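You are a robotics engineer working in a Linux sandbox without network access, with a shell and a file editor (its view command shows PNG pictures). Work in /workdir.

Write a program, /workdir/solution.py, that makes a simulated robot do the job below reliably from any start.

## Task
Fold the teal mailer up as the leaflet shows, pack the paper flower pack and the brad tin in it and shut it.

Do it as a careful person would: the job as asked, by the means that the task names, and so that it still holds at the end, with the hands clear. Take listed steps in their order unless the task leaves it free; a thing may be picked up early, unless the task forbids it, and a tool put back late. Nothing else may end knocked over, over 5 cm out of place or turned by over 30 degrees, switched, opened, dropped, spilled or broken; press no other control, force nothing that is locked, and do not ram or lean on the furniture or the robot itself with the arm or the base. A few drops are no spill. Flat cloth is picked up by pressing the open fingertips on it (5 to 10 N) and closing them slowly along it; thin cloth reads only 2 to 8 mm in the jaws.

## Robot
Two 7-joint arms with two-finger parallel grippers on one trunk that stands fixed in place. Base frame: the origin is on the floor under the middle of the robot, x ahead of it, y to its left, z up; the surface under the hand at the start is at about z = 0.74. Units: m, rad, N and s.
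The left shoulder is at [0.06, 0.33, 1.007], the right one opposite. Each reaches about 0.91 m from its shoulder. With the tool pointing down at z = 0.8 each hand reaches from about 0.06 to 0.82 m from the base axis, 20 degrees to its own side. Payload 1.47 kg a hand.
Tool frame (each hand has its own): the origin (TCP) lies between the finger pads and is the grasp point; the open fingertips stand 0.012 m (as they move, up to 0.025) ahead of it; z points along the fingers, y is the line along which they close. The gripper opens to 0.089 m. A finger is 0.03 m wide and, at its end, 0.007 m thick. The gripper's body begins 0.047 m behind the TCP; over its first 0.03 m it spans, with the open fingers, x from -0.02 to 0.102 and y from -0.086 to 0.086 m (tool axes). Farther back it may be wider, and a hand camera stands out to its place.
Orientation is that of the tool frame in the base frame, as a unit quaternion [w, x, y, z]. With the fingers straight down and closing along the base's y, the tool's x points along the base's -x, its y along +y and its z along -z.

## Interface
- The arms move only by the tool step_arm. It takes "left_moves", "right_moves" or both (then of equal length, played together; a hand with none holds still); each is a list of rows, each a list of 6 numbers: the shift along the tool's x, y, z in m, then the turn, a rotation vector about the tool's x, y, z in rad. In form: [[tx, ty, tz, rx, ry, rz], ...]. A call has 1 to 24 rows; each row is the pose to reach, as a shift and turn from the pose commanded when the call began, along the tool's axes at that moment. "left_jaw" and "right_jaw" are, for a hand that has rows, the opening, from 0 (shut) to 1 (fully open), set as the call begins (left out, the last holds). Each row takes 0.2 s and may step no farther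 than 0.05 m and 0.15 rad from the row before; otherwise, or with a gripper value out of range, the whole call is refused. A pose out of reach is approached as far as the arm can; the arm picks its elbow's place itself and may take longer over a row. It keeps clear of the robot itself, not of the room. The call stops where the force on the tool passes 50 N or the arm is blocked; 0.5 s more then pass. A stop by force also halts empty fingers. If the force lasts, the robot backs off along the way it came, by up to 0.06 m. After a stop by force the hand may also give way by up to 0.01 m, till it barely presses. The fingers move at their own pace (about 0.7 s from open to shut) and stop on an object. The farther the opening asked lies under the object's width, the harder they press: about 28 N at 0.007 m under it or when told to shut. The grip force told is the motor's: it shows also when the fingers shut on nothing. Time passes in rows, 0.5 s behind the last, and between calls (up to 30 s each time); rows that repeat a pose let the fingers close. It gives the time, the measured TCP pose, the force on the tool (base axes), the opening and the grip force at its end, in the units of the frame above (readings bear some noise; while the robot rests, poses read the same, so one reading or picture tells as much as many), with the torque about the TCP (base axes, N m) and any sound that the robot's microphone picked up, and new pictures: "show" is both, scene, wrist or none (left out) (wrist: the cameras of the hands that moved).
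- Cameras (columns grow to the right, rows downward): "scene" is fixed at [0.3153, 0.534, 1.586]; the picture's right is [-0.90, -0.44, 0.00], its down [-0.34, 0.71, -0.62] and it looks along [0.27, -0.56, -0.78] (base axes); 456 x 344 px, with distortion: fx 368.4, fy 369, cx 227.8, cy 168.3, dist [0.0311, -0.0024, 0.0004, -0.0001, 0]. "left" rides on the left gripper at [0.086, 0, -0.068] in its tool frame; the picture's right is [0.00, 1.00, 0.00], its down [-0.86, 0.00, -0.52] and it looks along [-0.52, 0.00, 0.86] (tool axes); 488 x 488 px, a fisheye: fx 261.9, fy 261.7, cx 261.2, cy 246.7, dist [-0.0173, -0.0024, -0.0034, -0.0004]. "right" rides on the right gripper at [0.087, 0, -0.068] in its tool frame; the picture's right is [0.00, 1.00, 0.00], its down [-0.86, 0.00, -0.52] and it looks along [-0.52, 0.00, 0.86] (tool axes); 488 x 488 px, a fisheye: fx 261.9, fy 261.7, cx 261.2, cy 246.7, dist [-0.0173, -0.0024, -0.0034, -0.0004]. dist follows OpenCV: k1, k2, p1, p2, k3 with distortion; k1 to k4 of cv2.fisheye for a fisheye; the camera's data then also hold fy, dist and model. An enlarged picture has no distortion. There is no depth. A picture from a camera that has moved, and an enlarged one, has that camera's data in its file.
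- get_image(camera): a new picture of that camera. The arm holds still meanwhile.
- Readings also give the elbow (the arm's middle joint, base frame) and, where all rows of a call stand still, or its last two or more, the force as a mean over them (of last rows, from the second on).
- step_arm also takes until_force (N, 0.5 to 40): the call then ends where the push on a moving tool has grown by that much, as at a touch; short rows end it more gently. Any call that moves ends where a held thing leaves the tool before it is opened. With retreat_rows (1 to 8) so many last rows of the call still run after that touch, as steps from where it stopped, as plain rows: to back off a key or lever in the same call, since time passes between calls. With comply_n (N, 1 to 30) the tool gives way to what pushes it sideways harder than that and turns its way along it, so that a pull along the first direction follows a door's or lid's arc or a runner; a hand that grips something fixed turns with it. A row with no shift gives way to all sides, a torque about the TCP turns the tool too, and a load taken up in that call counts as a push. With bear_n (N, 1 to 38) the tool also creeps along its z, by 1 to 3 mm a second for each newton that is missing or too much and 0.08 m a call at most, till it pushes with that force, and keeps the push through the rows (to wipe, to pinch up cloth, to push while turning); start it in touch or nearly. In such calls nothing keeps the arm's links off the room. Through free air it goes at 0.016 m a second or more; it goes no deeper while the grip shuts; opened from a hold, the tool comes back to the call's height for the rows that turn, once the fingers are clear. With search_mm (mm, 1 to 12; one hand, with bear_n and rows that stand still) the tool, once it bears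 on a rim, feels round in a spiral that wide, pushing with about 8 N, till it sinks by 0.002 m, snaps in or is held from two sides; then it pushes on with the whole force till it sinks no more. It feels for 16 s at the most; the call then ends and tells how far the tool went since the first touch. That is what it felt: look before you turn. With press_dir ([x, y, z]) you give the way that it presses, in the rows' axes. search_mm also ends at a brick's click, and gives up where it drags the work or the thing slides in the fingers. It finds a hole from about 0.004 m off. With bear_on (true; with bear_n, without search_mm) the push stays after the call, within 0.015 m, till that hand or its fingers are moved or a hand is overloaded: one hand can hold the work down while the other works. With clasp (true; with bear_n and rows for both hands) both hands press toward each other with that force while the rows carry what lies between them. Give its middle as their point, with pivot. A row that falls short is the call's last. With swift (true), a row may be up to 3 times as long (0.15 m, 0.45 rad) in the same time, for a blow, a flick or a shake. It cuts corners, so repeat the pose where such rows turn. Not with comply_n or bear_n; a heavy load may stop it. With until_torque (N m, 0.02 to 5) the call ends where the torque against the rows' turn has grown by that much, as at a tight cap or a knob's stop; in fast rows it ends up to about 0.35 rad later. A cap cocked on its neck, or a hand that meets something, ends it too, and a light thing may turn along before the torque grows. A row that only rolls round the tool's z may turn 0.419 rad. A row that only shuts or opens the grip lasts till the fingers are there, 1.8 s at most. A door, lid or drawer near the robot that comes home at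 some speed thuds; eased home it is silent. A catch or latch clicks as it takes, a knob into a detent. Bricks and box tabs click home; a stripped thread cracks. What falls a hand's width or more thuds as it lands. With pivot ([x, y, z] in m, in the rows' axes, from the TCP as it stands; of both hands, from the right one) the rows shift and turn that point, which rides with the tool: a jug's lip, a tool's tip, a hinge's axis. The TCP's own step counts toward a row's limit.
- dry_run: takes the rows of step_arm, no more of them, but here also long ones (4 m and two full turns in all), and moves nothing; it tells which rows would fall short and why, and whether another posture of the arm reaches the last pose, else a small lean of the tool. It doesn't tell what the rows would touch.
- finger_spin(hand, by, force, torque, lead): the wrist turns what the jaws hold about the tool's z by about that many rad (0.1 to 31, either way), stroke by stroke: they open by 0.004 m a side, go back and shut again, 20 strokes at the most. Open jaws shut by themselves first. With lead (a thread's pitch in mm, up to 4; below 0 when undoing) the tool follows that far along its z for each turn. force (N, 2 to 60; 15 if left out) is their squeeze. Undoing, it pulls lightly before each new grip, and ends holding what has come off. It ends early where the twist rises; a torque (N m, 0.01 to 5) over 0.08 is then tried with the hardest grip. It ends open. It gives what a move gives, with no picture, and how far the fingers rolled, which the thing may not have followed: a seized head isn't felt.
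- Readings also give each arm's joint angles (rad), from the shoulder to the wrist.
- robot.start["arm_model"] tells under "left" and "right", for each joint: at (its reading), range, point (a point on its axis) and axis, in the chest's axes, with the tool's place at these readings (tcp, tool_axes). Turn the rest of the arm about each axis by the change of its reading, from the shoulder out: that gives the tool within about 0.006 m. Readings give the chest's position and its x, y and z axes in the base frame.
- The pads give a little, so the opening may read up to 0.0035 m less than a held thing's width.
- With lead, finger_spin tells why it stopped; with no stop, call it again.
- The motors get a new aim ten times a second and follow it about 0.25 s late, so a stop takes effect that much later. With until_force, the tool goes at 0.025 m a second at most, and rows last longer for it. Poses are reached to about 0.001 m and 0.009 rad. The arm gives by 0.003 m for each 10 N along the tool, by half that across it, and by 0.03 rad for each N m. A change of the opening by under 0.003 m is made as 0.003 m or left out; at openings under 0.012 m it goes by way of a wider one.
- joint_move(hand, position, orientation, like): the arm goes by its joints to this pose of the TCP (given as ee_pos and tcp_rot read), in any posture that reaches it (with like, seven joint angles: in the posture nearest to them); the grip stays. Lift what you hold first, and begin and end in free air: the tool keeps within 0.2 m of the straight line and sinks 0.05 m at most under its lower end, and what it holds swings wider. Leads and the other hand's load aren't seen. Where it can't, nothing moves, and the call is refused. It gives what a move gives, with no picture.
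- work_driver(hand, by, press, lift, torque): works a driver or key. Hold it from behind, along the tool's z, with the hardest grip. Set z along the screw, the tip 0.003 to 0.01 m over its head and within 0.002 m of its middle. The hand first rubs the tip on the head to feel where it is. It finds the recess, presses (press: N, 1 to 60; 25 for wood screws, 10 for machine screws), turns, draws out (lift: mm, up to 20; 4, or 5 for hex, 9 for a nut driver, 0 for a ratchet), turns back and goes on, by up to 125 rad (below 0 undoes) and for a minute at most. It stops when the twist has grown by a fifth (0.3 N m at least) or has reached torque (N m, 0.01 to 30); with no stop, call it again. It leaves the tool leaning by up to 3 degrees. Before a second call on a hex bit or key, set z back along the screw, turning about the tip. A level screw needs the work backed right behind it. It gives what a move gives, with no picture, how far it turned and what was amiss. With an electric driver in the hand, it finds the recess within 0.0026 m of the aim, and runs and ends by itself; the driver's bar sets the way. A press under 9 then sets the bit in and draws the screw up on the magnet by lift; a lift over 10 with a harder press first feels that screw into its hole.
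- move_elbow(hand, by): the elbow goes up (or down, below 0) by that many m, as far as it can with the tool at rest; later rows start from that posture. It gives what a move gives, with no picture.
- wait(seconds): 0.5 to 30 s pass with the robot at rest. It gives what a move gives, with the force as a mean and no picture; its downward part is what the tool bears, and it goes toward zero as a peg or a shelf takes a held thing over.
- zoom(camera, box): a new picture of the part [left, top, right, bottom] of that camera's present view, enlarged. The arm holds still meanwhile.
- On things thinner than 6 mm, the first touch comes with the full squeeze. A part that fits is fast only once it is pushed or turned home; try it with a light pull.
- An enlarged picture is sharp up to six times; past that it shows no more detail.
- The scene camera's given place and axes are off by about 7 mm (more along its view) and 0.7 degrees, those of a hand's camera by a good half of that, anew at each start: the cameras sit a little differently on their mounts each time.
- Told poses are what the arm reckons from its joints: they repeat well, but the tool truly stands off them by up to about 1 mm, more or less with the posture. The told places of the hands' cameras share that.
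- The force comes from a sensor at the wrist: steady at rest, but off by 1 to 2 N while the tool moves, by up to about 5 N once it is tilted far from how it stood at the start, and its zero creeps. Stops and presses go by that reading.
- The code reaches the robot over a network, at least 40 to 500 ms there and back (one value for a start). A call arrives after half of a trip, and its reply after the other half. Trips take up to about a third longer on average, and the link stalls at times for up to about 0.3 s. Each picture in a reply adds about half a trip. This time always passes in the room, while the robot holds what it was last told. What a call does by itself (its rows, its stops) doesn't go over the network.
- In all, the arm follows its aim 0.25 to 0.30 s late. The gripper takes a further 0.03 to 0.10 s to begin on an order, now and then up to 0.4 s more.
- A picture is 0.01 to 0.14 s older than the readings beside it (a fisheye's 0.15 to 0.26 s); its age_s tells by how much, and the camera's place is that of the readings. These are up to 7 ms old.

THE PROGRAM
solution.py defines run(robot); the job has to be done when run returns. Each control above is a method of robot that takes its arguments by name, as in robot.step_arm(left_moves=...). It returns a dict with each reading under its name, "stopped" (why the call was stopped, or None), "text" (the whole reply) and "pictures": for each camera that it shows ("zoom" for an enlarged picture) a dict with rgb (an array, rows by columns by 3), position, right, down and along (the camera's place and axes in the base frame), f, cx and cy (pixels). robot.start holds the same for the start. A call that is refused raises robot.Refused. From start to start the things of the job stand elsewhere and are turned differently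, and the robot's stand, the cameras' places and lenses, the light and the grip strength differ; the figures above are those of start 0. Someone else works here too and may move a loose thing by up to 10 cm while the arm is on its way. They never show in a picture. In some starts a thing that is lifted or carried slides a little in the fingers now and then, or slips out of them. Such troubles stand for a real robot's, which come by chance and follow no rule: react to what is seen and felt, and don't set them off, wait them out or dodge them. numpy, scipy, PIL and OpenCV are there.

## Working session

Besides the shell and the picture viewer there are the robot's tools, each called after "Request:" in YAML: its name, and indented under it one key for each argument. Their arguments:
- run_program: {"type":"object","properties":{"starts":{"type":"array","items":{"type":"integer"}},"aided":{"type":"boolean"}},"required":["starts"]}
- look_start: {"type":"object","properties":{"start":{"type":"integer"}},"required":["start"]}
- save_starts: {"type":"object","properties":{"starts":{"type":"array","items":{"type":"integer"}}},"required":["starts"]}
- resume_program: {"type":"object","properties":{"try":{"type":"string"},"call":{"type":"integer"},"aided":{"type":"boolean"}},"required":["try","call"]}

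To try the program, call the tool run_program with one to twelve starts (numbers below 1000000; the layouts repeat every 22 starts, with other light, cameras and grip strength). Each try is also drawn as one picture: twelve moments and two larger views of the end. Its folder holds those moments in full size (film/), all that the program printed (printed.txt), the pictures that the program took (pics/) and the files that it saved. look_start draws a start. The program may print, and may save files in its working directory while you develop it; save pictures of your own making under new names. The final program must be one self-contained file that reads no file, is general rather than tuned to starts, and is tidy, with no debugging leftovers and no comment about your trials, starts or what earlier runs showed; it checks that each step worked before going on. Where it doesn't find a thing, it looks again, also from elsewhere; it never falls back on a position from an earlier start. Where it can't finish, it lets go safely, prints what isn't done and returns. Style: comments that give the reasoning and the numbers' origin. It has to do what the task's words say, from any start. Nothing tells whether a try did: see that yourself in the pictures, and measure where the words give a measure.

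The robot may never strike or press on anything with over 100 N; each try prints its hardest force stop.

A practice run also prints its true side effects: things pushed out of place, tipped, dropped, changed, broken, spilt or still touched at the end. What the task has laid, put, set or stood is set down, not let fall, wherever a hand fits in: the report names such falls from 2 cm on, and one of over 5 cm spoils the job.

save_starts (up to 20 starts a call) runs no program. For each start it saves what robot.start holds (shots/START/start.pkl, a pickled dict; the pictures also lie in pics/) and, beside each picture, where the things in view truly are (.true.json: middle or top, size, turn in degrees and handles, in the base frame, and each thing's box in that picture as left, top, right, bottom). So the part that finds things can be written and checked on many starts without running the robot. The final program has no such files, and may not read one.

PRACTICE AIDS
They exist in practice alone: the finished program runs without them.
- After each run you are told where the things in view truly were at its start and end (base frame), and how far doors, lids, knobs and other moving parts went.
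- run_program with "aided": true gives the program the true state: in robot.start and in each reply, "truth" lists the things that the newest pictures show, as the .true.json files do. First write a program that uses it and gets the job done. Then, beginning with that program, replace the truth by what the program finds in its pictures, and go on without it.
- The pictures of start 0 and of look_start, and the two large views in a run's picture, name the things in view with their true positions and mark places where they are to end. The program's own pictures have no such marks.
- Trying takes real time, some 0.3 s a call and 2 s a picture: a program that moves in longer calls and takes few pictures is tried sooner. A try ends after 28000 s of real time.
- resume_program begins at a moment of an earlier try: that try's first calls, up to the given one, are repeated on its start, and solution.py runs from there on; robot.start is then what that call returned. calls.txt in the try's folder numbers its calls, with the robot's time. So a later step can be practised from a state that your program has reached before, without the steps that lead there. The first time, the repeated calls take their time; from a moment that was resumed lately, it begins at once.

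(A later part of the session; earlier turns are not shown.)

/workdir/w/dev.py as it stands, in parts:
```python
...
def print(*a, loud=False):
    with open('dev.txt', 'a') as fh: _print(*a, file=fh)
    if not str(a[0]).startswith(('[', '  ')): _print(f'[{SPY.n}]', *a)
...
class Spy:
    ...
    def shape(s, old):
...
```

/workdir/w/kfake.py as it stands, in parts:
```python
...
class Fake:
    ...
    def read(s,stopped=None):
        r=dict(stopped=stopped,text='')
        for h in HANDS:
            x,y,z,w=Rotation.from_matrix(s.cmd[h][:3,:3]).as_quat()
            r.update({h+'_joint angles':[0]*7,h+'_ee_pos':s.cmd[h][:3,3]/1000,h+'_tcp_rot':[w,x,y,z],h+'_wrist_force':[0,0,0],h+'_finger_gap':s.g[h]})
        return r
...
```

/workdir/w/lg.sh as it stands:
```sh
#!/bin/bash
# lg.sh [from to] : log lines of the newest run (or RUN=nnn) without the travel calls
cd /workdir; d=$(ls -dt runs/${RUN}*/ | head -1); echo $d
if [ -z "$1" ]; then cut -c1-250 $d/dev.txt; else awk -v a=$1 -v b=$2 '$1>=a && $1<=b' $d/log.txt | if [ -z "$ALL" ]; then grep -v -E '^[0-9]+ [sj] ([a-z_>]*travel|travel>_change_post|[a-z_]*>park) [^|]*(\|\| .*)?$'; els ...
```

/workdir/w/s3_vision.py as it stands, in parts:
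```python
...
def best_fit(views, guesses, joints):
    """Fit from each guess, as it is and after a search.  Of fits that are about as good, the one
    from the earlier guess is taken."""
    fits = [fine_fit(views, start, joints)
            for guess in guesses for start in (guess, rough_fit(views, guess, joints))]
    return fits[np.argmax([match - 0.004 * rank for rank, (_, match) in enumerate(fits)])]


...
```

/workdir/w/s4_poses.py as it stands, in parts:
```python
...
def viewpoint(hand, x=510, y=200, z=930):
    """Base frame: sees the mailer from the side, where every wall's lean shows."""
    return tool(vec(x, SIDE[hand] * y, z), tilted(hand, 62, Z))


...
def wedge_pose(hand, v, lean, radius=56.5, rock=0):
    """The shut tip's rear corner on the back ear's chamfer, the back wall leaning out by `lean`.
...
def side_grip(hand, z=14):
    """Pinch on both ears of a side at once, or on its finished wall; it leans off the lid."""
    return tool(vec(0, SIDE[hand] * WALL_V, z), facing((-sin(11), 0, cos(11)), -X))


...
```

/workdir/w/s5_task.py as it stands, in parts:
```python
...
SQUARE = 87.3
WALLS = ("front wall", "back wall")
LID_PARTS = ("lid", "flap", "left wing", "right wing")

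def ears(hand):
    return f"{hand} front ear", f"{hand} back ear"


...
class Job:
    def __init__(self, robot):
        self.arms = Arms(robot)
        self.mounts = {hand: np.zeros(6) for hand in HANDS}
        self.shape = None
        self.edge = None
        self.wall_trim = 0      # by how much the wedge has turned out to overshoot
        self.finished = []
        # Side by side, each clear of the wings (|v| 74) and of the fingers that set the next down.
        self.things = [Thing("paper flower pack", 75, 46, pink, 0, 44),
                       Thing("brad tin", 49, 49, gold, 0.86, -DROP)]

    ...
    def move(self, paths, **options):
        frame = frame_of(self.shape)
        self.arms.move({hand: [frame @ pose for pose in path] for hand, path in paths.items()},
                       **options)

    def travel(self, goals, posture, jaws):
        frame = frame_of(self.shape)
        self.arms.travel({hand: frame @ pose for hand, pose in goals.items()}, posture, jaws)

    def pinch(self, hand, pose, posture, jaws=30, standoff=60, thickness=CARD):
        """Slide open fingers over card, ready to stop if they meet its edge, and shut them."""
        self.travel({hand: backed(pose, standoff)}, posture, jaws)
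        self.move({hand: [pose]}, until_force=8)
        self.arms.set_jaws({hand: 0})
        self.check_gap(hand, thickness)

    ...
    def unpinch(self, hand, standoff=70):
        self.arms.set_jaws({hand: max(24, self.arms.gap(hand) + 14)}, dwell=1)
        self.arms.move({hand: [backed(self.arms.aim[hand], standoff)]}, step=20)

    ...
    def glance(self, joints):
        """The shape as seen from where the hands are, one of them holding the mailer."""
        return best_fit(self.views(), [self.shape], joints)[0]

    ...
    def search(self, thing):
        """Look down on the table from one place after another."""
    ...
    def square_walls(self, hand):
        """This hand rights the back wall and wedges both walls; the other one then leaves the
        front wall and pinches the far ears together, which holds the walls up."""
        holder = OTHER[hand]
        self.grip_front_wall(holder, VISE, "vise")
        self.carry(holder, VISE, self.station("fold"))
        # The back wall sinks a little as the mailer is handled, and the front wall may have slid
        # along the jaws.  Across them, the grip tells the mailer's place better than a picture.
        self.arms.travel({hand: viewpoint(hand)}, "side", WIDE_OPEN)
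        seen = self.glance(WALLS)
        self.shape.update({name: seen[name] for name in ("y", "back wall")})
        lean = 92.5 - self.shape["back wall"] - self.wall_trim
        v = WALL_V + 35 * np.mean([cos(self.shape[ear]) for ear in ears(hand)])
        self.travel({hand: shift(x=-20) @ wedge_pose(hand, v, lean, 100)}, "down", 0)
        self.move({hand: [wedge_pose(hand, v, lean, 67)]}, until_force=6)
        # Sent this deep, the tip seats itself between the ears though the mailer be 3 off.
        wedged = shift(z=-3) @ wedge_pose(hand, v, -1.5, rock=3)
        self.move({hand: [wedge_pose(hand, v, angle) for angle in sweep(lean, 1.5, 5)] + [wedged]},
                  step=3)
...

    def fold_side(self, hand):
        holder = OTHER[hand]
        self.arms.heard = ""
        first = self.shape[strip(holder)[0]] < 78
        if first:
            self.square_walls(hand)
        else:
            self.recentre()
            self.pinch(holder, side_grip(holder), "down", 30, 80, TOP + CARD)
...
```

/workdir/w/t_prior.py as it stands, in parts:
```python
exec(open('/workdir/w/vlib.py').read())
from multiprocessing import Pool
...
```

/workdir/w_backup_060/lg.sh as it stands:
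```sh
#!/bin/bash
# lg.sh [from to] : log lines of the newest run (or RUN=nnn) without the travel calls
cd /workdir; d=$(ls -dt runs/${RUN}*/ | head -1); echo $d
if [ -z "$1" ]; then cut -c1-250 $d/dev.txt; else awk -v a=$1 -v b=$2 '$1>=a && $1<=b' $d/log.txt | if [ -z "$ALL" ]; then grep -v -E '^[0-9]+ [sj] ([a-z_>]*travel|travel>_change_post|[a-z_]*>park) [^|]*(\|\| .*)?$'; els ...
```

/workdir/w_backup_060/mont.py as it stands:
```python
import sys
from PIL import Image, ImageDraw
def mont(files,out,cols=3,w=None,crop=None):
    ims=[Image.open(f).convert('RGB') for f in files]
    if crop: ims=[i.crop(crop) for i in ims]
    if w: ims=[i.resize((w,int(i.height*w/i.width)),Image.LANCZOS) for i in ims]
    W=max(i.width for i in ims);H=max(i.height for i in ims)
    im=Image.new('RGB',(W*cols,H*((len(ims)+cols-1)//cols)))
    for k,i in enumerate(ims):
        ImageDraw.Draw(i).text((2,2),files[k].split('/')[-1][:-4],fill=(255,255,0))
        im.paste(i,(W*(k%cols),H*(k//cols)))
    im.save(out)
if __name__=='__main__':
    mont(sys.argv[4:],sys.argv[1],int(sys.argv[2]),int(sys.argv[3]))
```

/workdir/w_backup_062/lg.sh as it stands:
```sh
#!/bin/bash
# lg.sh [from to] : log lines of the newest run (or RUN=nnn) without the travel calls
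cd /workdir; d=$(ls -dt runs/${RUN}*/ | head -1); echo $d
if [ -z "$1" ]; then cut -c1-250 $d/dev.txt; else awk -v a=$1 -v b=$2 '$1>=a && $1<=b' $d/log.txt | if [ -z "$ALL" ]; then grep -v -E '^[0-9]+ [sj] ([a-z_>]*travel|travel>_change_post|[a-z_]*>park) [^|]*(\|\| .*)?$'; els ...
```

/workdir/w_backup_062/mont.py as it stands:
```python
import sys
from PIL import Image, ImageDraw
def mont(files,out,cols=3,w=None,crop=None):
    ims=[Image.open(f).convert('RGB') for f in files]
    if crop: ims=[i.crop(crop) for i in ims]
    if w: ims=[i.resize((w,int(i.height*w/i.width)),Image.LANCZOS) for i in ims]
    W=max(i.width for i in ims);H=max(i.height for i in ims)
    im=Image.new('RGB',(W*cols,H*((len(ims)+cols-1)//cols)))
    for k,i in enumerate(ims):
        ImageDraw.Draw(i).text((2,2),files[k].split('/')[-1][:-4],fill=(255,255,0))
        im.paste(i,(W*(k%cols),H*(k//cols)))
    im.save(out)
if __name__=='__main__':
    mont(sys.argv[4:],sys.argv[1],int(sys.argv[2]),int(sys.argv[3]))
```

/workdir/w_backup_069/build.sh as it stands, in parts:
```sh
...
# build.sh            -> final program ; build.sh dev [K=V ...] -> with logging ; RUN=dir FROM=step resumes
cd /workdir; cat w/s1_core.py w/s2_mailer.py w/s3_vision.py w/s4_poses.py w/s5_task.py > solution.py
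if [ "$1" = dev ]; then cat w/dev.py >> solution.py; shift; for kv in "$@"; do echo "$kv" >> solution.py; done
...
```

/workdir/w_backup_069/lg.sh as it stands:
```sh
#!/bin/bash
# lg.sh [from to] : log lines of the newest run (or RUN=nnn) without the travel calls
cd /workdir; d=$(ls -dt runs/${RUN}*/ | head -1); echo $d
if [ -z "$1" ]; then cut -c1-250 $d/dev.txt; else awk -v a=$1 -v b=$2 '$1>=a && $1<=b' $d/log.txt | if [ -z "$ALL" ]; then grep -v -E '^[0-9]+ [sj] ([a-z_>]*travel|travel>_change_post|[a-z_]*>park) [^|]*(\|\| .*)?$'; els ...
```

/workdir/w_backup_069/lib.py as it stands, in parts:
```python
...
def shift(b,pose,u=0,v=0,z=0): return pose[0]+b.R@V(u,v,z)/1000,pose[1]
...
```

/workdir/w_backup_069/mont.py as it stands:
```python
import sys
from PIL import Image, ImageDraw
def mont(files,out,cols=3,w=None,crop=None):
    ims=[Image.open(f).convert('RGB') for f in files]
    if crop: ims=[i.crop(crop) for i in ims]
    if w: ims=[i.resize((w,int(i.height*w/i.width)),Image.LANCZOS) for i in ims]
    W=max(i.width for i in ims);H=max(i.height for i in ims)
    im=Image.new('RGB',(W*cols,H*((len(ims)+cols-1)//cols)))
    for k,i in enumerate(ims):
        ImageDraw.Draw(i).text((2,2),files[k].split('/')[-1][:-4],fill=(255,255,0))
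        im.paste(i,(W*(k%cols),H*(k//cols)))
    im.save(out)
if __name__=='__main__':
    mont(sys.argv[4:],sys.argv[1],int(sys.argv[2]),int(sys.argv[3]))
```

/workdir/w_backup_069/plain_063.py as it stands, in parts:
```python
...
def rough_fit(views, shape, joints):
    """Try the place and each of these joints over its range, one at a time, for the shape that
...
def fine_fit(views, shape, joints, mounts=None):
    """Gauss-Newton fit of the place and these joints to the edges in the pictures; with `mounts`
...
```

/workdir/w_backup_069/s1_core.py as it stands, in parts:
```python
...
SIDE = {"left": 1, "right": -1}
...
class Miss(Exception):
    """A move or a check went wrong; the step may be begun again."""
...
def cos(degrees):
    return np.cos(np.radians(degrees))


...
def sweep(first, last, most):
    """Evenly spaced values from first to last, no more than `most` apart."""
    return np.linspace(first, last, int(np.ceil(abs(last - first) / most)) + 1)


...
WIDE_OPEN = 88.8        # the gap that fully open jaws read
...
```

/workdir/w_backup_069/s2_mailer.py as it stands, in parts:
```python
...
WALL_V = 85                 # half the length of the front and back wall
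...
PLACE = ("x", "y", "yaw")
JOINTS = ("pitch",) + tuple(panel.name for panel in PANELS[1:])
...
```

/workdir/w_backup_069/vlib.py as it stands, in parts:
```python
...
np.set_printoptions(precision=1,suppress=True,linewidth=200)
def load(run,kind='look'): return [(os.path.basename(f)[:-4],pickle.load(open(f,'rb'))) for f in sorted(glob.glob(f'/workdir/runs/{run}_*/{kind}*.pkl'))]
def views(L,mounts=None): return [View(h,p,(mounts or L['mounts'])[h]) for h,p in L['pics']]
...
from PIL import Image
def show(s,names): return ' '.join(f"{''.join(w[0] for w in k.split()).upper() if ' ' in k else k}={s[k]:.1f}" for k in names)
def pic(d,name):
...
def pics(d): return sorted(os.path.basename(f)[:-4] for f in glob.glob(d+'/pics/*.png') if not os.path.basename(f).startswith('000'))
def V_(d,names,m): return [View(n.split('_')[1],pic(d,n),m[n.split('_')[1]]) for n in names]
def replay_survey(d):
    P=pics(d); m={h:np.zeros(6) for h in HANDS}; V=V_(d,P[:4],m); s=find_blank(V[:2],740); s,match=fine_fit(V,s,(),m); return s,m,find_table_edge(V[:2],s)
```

```bash
cd /workdir && python3 - <<'E'
def sub(p,a,b):
    s=open(p).read(); assert s.count(a)==1,(p,a,s.count(a)); open(p,'w').write(s.replace(a,b))
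T='w/s5_task.py'
a=open(T).read(); i=a.index("        seen = self.glance(WALLS)\n"); j=a.index("    def fold_side")
a=a[:i]+'''        seen = self.glance(WALLS + ears(hand))
        self.shape.update({name: seen[name] for name in ("y", "back wall") + ears(hand)})
        lean = 90 - self.shape["back wall"] + 2         # the wall lags the tip by 2
        v = WALL_V + 35 * np.mean([cos(self.shape[ear]) for ear in ears(hand)])

        def wedge(*arguments, **options):
            return shift(x=self.wedge_trim) @ wedge_pose(hand, v, *arguments, **options)

        self.travel({hand: shift(x=-20) @ wedge(lean, 100)}, "down", 0)
        self.move({hand: [wedge(lean, 67)]}, until_force=6)
        # Sent this deep, the tip seats itself between the ears though the mailer be 3 off.
        wedged = shift(z=-4.5) @ wedge(1, rock=4.5)
        self.move({hand: [wedge(angle) for angle in sweep(lean, 1, 5)] + [wedged]}, step=3)
        self.unpinch(holder, 80)
        self.pinch(holder, side_grip(holder), "down", 40, 80)
        self.move({hand: [shift(x, SIDE[hand] * y, z) @ wedged
                          for x, y, z in ((0, -3, 12), (0, -3, 36), (-20, 80, 76))]}, step=20)
        self.shape.update(dict.fromkeys(WALLS, SQUARE))
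        self.arms.travel({hand: viewpoint(hand)}, "side", WIDE_OPEN)
        error = self.glance(WALLS)["back wall"] - SQUARE
        if abs(error) > 3.3:
            # Each mm that the tip works farther back raises the wall by about 1 more, till it
            # misses the front ear and both walls fall.
            self.wedge_trim -= 3 if error < -12 else np.clip(error, -3, 3)
            raise Miss(f"the back wall stands {error:.0f} degrees off")

'''+a[j:]
open(T,'w').write(a)
sub(T,"self.wall_trim = 0      # by how much the wedge has turned out to overshoot","self.wedge_trim = 0     # how much farther back the wedge has turned out to belong")
E
for s in 303 1111; do cat runs/063_start$s/printed.txt; ls runs/063_start$s/pics/*.png | tail -12 | xargs -n1 basename | tr '\n' ' '; echo; done; grep -n -i "stop" runs/063_start1111/calls.txt | tail -8 | cut -c1-250; tail -3 runs/063_start303/calls.txt | cut -c1-200
```

```text
flap tucked in: the right jaws hold 0.0 mm instead of 2.8
489_right.png 508_left.png 509_right.png 514_right.png 540_left.png 541_right.png 565_left.png 566_right.png 607_left.png 608_right.png 621_left.png 622_right.png 
flap tucked in: stopped in row 2 (left hand): the force on the tool changed by as much as was asked; the commanded pose now lies on the row's line, as far along as the tool got
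486_right.png 504_left.png 505_right.png 510_right.png 536_left.png 537_right.png 553_left.png 554_right.png 596_left.png 597_right.png 610_left.png 611_right.png 
561 1096.5 s step_arm
562 1096.8 s get_image
563 1097.3 s get_image
```

```bash
cd /workdir && a=runs/063_start303/pics; b=runs/063_start1111/pics; python3 w/mont.py w/a.png 4 330 $a/540_left.png $a/541_right.png $a/565_left.png $a/566_right.png $b/536_left.png $b/537_right.png $b/553_left.png $b/554_right.png; cd w; python3 - <<'E'
exec(open('/workdir/w/vlib.py').read())
for run,pairs in (('063_start303',(('540_left','541_right'),('565_left','566_right'),('607_left','608_right'),('621_left','622_right'))),('063_start1111',(('536_left','537_right'),('553_left','554_right'),('596_left','597_right')))):
    d='/workdir/runs/'+run; s,m,e=replay_survey(d)
    g={**s,**dict.fromkeys(JOINTS,90.),'pitch':0,'x':495,'y':0,'yaw':0,'lid':2,'flap':50,'left wing':0,'right wing':0}
    for p in pairs:
        V=V_(d,p,m); f,ma=best_fit(V,[g,{**g,'lid':35,'flap':75,'left wing':45,'right wing':45},{**g,'lid':66,'flap':105,'left wing':88,'right wing':88}],LID_PARTS); print(run,p[0],show(f,PLACE+LID_PARTS),round(ma,2)); g.update({k:f[k] for k in PLACE})
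E
```

```text
063_start303 540_left x=493.5 y=-1.5 yaw=1.1 lid=1.9 flap=46.1 LW=-0.1 RW=0.3 0.96
063_start303 565_left x=507.4 y=-7.9 yaw=11.8 lid=3.0 flap=46.2 LW=-1.1 RW=0.4 0.89
063_start303 607_left x=507.0 y=-8.8 yaw=12.1 lid=70.6 flap=103.4 LW=53.4 RW=56.3 0.94
063_start303 621_left x=503.6 y=-8.9 yaw=12.3 lid=89.1 flap=89.2 LW=72.3 RW=72.6 0.98
063_start1111 536_left x=492.5 y=1.2 yaw=1.1 lid=3.0 flap=45.4 LW=-0.7 RW=0.6 0.97
063_start1111 553_left x=491.6 y=1.1 yaw=-0.1 lid=3.3 flap=45.4 LW=-1.7 RW=0.6 0.94
063_start1111 596_left x=490.0 y=1.4 yaw=0.0 lid=71.4 flap=106.4 LW=54.6 RW=58.1 0.94
```

View /workdir/w/a.png

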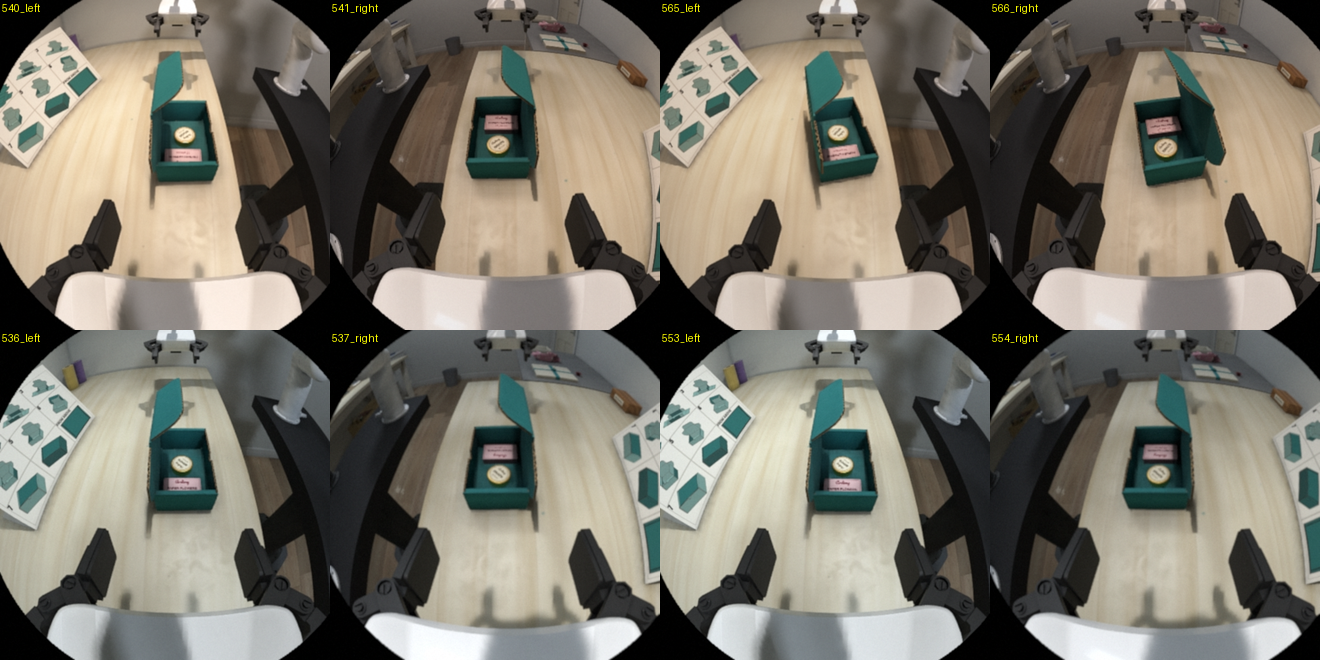

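```bash
cd /workdir && python3 - <<'E'
import glob,re,numpy as np,collections
C=collections.defaultdict(list)
for d in sorted(glob.glob('runs/058*')+glob.glob('runs/060*')+glob.glob('runs/062*')+glob.glob('runs/064*')+glob.glob('runs/07*')):
    try: L=[l for l in open(d+'/log.txt')]
    except: continue
    for l in L:
        w=l.split()
        if not re.search('travel|park|_change',w[2]): continue
        for m in re.finditer(r'([LR])\[([^\]]*)\] F\[([^\]]*)\] g([\d.]*) e([\d.]*)',l):
            F=np.array(m[3].split(),float); e=float(m[5])
            if np.abs(F).max()<4 and e>1.9: C[w[1]+' '+w[2]+' '+m[1]].append((d[5:],w[0],e,'reach' in l))
for k,v in C.items(): print(k,len(v),sorted(v,key=lambda x:-x[2])[:4])
E
RUN=064_start1111 ALL=1 W=230 w/lg.sh 454 480 | cut -c1-200 | sed 's/||.*//'
```

```text
s travel>park R 5 [('058_start23', '188', 2.3, False), ('058_start19', '112', 2.1, False), ('064_start1111', '110', 2.1, False), ('058_start28', '111', 2.0, False)]
s travel>park L 28 [('071_start707', '86', 5.4, False), ('060_start29', '257', 4.5, False), ('072_start707', '86', 4.1, False), ('071_start707', '143', 3.9, False)]
j travel>_change_post L 1 [('060_start25', '224', 2.2, False)]
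j travel>_change_post R 1 [('060_start26', '323', 2.2, False)]
runs/064_start1111/
455 s travel>park L[-66.7 255. 278.3] F[-0.5 -0.2 0.4] g88.9 e0.9 
456 j travel>_change_post L[-70.6 255.9 282.2] F[-0.1 -0.1 0.2] g88.9 e0.5 q[-0.61, -0.28, 0.26, 2.24, 0.79, 1.56, -2.13] 
457 j travel>_change_post L[-67.9 267. 267.1] F[-0.3 0.1 0.2] g88.9 e0.1 q[-0.8, -0.39, 0.57, 2.2, 0.62, 1.47, -1.98] 
458 s pinch>travel L[45. 124.1 186.9] F[0.2 -0.3 0.4] g29.6 e0.7 
459 s lower_lid>pinch L[48.6 98.8 132.5] F[-0.3 0.1 0.] g29.6 e0.5 
460 s pinch>set_jaws L[48.5 98.9 132.5] F[-0.2 0.5 0.] g2.7 e0.4 
461 s travel>park R[-63.5 -260.2 278.2] F[-0.2 -0.6 1.7] g88.9 e0.9 
462 j travel>_change_post R[-69. -261.1 283.5] F[-0.2 -0.3 0.9] g88.9 e0.2 q[-0.5, -0.27, 0.17, 2.23, 0.77, 1.55, -2.12] 
463 j travel>_change_post R[-65.4 -273.7 267.2] F[-0.5 0. 0.7] g88.9 e0.8 q[-0.81, -0.39, 0.57, 2.2, 0.62, 1.47, -1.98] 
464 s pinch>travel R[44.2 -124.1 186.4] F[-0.4 -0.4 0.7] g29.6 e0.3 
465 s lower_lid>pinch R[47.1 -98.8 132.2] F[-0.3 -0.1 1.] g29.6 e1.0 
466 s pinch>set_jaws R[47.1 -98.8 132.2] F[-0.1 -0.2 0.9] g2.7 e1.0 
467 s tuck_flap>lower_lid L[-2.8 77. 109.2] F[-0.1 3.7 3.2] g3.1 e2.5 R[-3.5 -75.7 110.2] F[0.6 -3.5 4.9] g3.1 e2.3 
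468 s tuck_flap>lower_lid L[-16.1 77.5 87.2] F[-1.2 2. 3.] g2.7 e1.3 R[-15.6 -77.7 88.5] F[0.5 -3.1 5.9] g2.7 e2.4 
469 s tuck_flap>leave_wing R[-16.4 -81. 85.6] F[0. -2.5 1.4] g21.8 e0.3 
470 s tuck_flap>leave_wing R[-57.9 -129.1 163.6] F[0.3 -2.4 1.6] g21.8 e0.7 
471 s travel>park R[-39.8 -282.8 285.1] F[-0.1 -2.3 1.3] g21.8 e0.3 
472 j travel>_change_post R[-6.2 -360. 320.3] F[0.2 -2.3 1.2] g21.8 e0.3 q[0.18, -0.82, -0.14, 2.86, -2.14, 0.52, 1.88] 
473 j travel>_change_post R[-10. -448.7 313.4] F[0.1 -1.3 0.4] g21.8 e0.4 q[0.07, -0.71, -0.11, 2.76, -1.65, 0.66, 1.22] 
474 j travel>_change_post R[-49.5 -505.8 271.3] F[-0.1 -0.5 0.4] g21.8 e0.2 q[0.01, -0.61, -0.11, 2.66, -1.15, 0.84, 0.54] 
475 j travel>_change_post R[-101.2 -501.7 216.7] F[-0.1 0. -0.1] g21.8 e0.5 q[-0.06, -0.5, -0.11, 2.56, -0.65, 1.02, -0.14] 
476 j travel>_change_post R[-133.2 -435.2 183.2] F[-0.5 0.7 0.1] g21.8 e0.6 q[-0.12, -0.4, -0.12, 2.47, -0.16, 1.2, -0.82] 
477 j travel>_change_post R[-120.8 -339.4 199.1] F[-0.5 0.4 0.6] g21.8 e0.7 q[-0.17, -0.3, -0.14, 2.37, 0.34, 1.37, -1.49] 
478 j travel>_change_post R[-64.1 -262.3 273.9] F[-0.1 -0.6 1.5] g21.8 e0.6 q[-0.23, -0.19, -0.15, 2.27, 0.84, 1.54, -2.18] 
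479 s tuck_flap>travel R[59.7 13.6 121.5] F[0.2 -0.1 1.6] g66.7 e1.0 
480 s tuck_flap R[36.5 12.8 84.7] F[2.3 0.1 5.9] g67.1 e2.9 
```

```bash
cd /workdir/w; python3 - <<'E'
exec(open('/workdir/w/plain_063.py').read())
import json,glob,os
from PIL import Image
src=open('/workdir/w/vlib.py').read(); exec(src[src.index('def show'):])
class R:
    start={}
for run in ('063_start303','063_start1111'):
    d='/workdir/runs/'+run; s,m,e=replay_survey(d); P=pics(d)
    pairs=[(a,b) for a,b in zip(P,P[1:]) if a.endswith('left') and b.endswith('right') and int(b[:3])==int(a[:3])+1][-7:]
    g={**s,**dict.fromkeys(JOINTS,90.),'pitch':0,'x':495,'y':0,'yaw':0,'lid':2,'flap':0,'left wing':0,'right wing':0}
    for p in pairs:
        V=V_(d,p,m)
        if p[0][:3] in ('540','536'):
            for bw in (86,88,90,92):
              for dx in (0,-2):
                h={**g,'flap':50,'back wall':bw,'x':g['x']+dx}; r=rough_fit(V,h,LID_PARTS); f,ma=fine_fit(V,r,LID_PARTS); print(run,p[0],bw,'rough',show(r,PLACE+LID_PARTS),'| fine',show(f,PLACE+LID_PARTS),round(ma,2))
E
```

```text
063_start303 540_left 86 rough x=483.0 y=1.0 yaw=0.8 lid=2.0 flap=47.0 LW=6.0 RW=3.0 | fine x=493.4 y=-1.6 yaw=1.1 lid=8.1 flap=43.8 LW=1.3 RW=1.6 0.93
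063_start303 540_left 86 rough x=481.0 y=-5.0 yaw=1.2 lid=2.0 flap=44.0 LW=0.0 RW=3.0 | fine x=493.4 y=-1.6 yaw=1.1 lid=8.1 flap=43.8 LW=1.3 RW=1.7 0.93
063_start303 540_left 88 rough x=493.0 y=-2.0 yaw=0.8 lid=2.0 flap=51.0 LW=11.0 RW=11.0 | fine x=493.5 y=-1.6 yaw=1.1 lid=5.0 flap=44.9 LW=0.7 RW=1.0 0.95
063_start303 540_left 88 rough x=490.0 y=-4.0 yaw=2.4 lid=2.0 flap=47.0 LW=3.0 RW=9.0 | fine x=493.5 y=-1.6 yaw=1.1 lid=5.0 flap=45.0 LW=0.6 RW=1.0 0.95
063_start303 540_left 90 rough x=495.0 y=-2.0 yaw=1.2 lid=2.0 flap=44.0 LW=6.0 RW=6.0 | fine x=493.5 y=-1.5 yaw=1.1 lid=1.9 flap=46.1 LW=-0.1 RW=0.3 0.96
063_start303 540_left 90 rough x=493.0 y=-3.0 yaw=1.2 lid=2.0 flap=41.0 LW=3.0 RW=6.0 | fine x=493.5 y=-1.5 yaw=1.1 lid=1.9 flap=46.1 LW=-0.2 RW=0.2 0.96
063_start303 540_left 92 rough x=497.0 y=-1.0 yaw=1.6 lid=2.0 flap=37.0 LW=1.0 RW=5.0 | fine x=493.5 y=-1.5 yaw=1.1 lid=-1.3 flap=47.3 LW=-0.9 RW=-0.4 0.96
063_start303 540_left 92 rough x=499.0 y=-2.0 yaw=1.2 lid=2.0 flap=39.0 LW=7.0 RW=8.0 | fine x=493.5 y=-1.5 yaw=1.1 lid=-1.3 flap=47.3 LW=-0.8 RW=-0.4 0.96
063_start1111 536_left 86 rough x=480.0 y=0.0 yaw=1.2 lid=2.0 flap=48.0 LW=0.0 RW=3.0 | fine x=492.4 y=1.2 yaw=1.1 lid=9.3 flap=43.0 LW=0.5 RW=1.9 0.94
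063_start1111 536_left 86 rough x=481.0 y=3.0 yaw=0.0 lid=2.0 flap=50.0 LW=6.0 RW=3.0 | fine x=492.4 y=1.2 yaw=1.1 lid=9.3 flap=43.0 LW=0.5 RW=1.9 0.94
063_start1111 536_left 88 rough x=486.0 y=0.0 yaw=0.8 lid=2.0 flap=47.0 LW=4.0 RW=5.0 | fine x=492.5 y=1.2 yaw=1.1 lid=6.2 flap=44.2 LW=-0.0 RW=1.3 0.95
063_start1111 536_left 88 rough x=493.0 y=0.0 yaw=1.2 lid=5.0 flap=47.0 LW=6.0 RW=9.0 | fine x=492.5 y=1.2 yaw=1.1 lid=6.2 flap=44.2 LW=-0.1 RW=1.3 0.96
063_start1111 536_left 90 rough x=495.0 y=3.0 yaw=0.8 lid=2.0 flap=50.0 LW=8.0 RW=10.0 | fine x=492.5 y=1.2 yaw=1.1 lid=3.0 flap=45.4 LW=-0.7 RW=0.6 0.97
063_start1111 536_left 90 rough x=493.0 y=0.0 yaw=0.8 lid=2.0 flap=47.0 LW=5.0 RW=6.0 | fine x=492.5 y=1.2 yaw=1.1 lid=3.0 flap=45.4 LW=-0.7 RW=0.6 0.97
063_start1111 536_left 92 rough x=495.0 y=0.0 yaw=0.0 lid=2.0 flap=40.0 LW=4.0 RW=0.0 | fine x=492.6 y=1.2 yaw=1.1 lid=-0.1 flap=46.5 LW=-1.4 RW=-0.1 0.97
063_start1111 536_left 92 rough x=496.0 y=0.0 yaw=1.2 lid=2.0 flap=41.0 LW=3.0 RW=6.0 | fine x=492.6 y=1.2 yaw=1.1 lid=-0.1 flap=46.6 LW=-1.5 RW=-0.1 0.97
```

```bash
cd /workdir; ls; wc -l w/s*.py; cat w/build.sh; cat w/lg.sh
```

```text
__pycache__
pics
runs
shots
solution.py
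start0
w
w_backup_060
w_backup_062
w_backup_069
  264 w/s1_core.py
  116 w/s2_mailer.py
  326 w/s3_vision.py
  201 w/s4_poses.py
  715 w/s5_task.py
   18 w/seeds.py
   17 w/summ.py
 1657 total
#!/bin/bash
# build.sh            -> final program ; build.sh dev [K=V ...] -> with logging ; RUN=dir FROM=step resumes
cd /workdir; cat w/s1_core.py w/s2_mailer.py w/s3_vision.py w/s4_poses.py w/s5_task.py > solution.py
if [ "$1" = dev ]; then cat w/dev.py >> solution.py; shift; for kv in "$@"; do echo "$kv" >> solution.py; done
if [ -n "$FROM" ]; then python3 - >> solution.py <<P
import glob,pickle,sys
b=open(glob.glob('/workdir/runs/${RUN}*')[0]+'/state_'+'$FROM'.replace(' ','_')+'.pkl','rb').read()
print('FROM =',repr('$FROM')); print('STATE =',repr(b)); print('resume at',pickle.loads(b)['n'],file=sys.stderr)
P
fi; fi
echo "$POST" >> solution.py; [ -z "$POST" ] && sed -i '$ d' solution.py
python3 -m py_compile solution.py
#!/bin/bash
# lg.sh [from to] : log lines of the newest run (or RUN=nnn) without the travel calls
cd /workdir; d=$(ls -dt runs/${RUN}*/ | head -1); echo $d
if [ -z "$1" ]; then cut -c1-250 $d/dev.txt; else awk -v a=$1 -v b=$2 '$1>=a && $1<=b' $d/log.txt | if [ -z "$ALL" ]; then grep -v -E '^[0-9]+ [sj] ([a-z_>]*travel|travel>_change_post|[a-z_]*>park) [^|]*(\|\| .*)?$'; else cat; fi | cut -c1-${W:-200}; fi
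```

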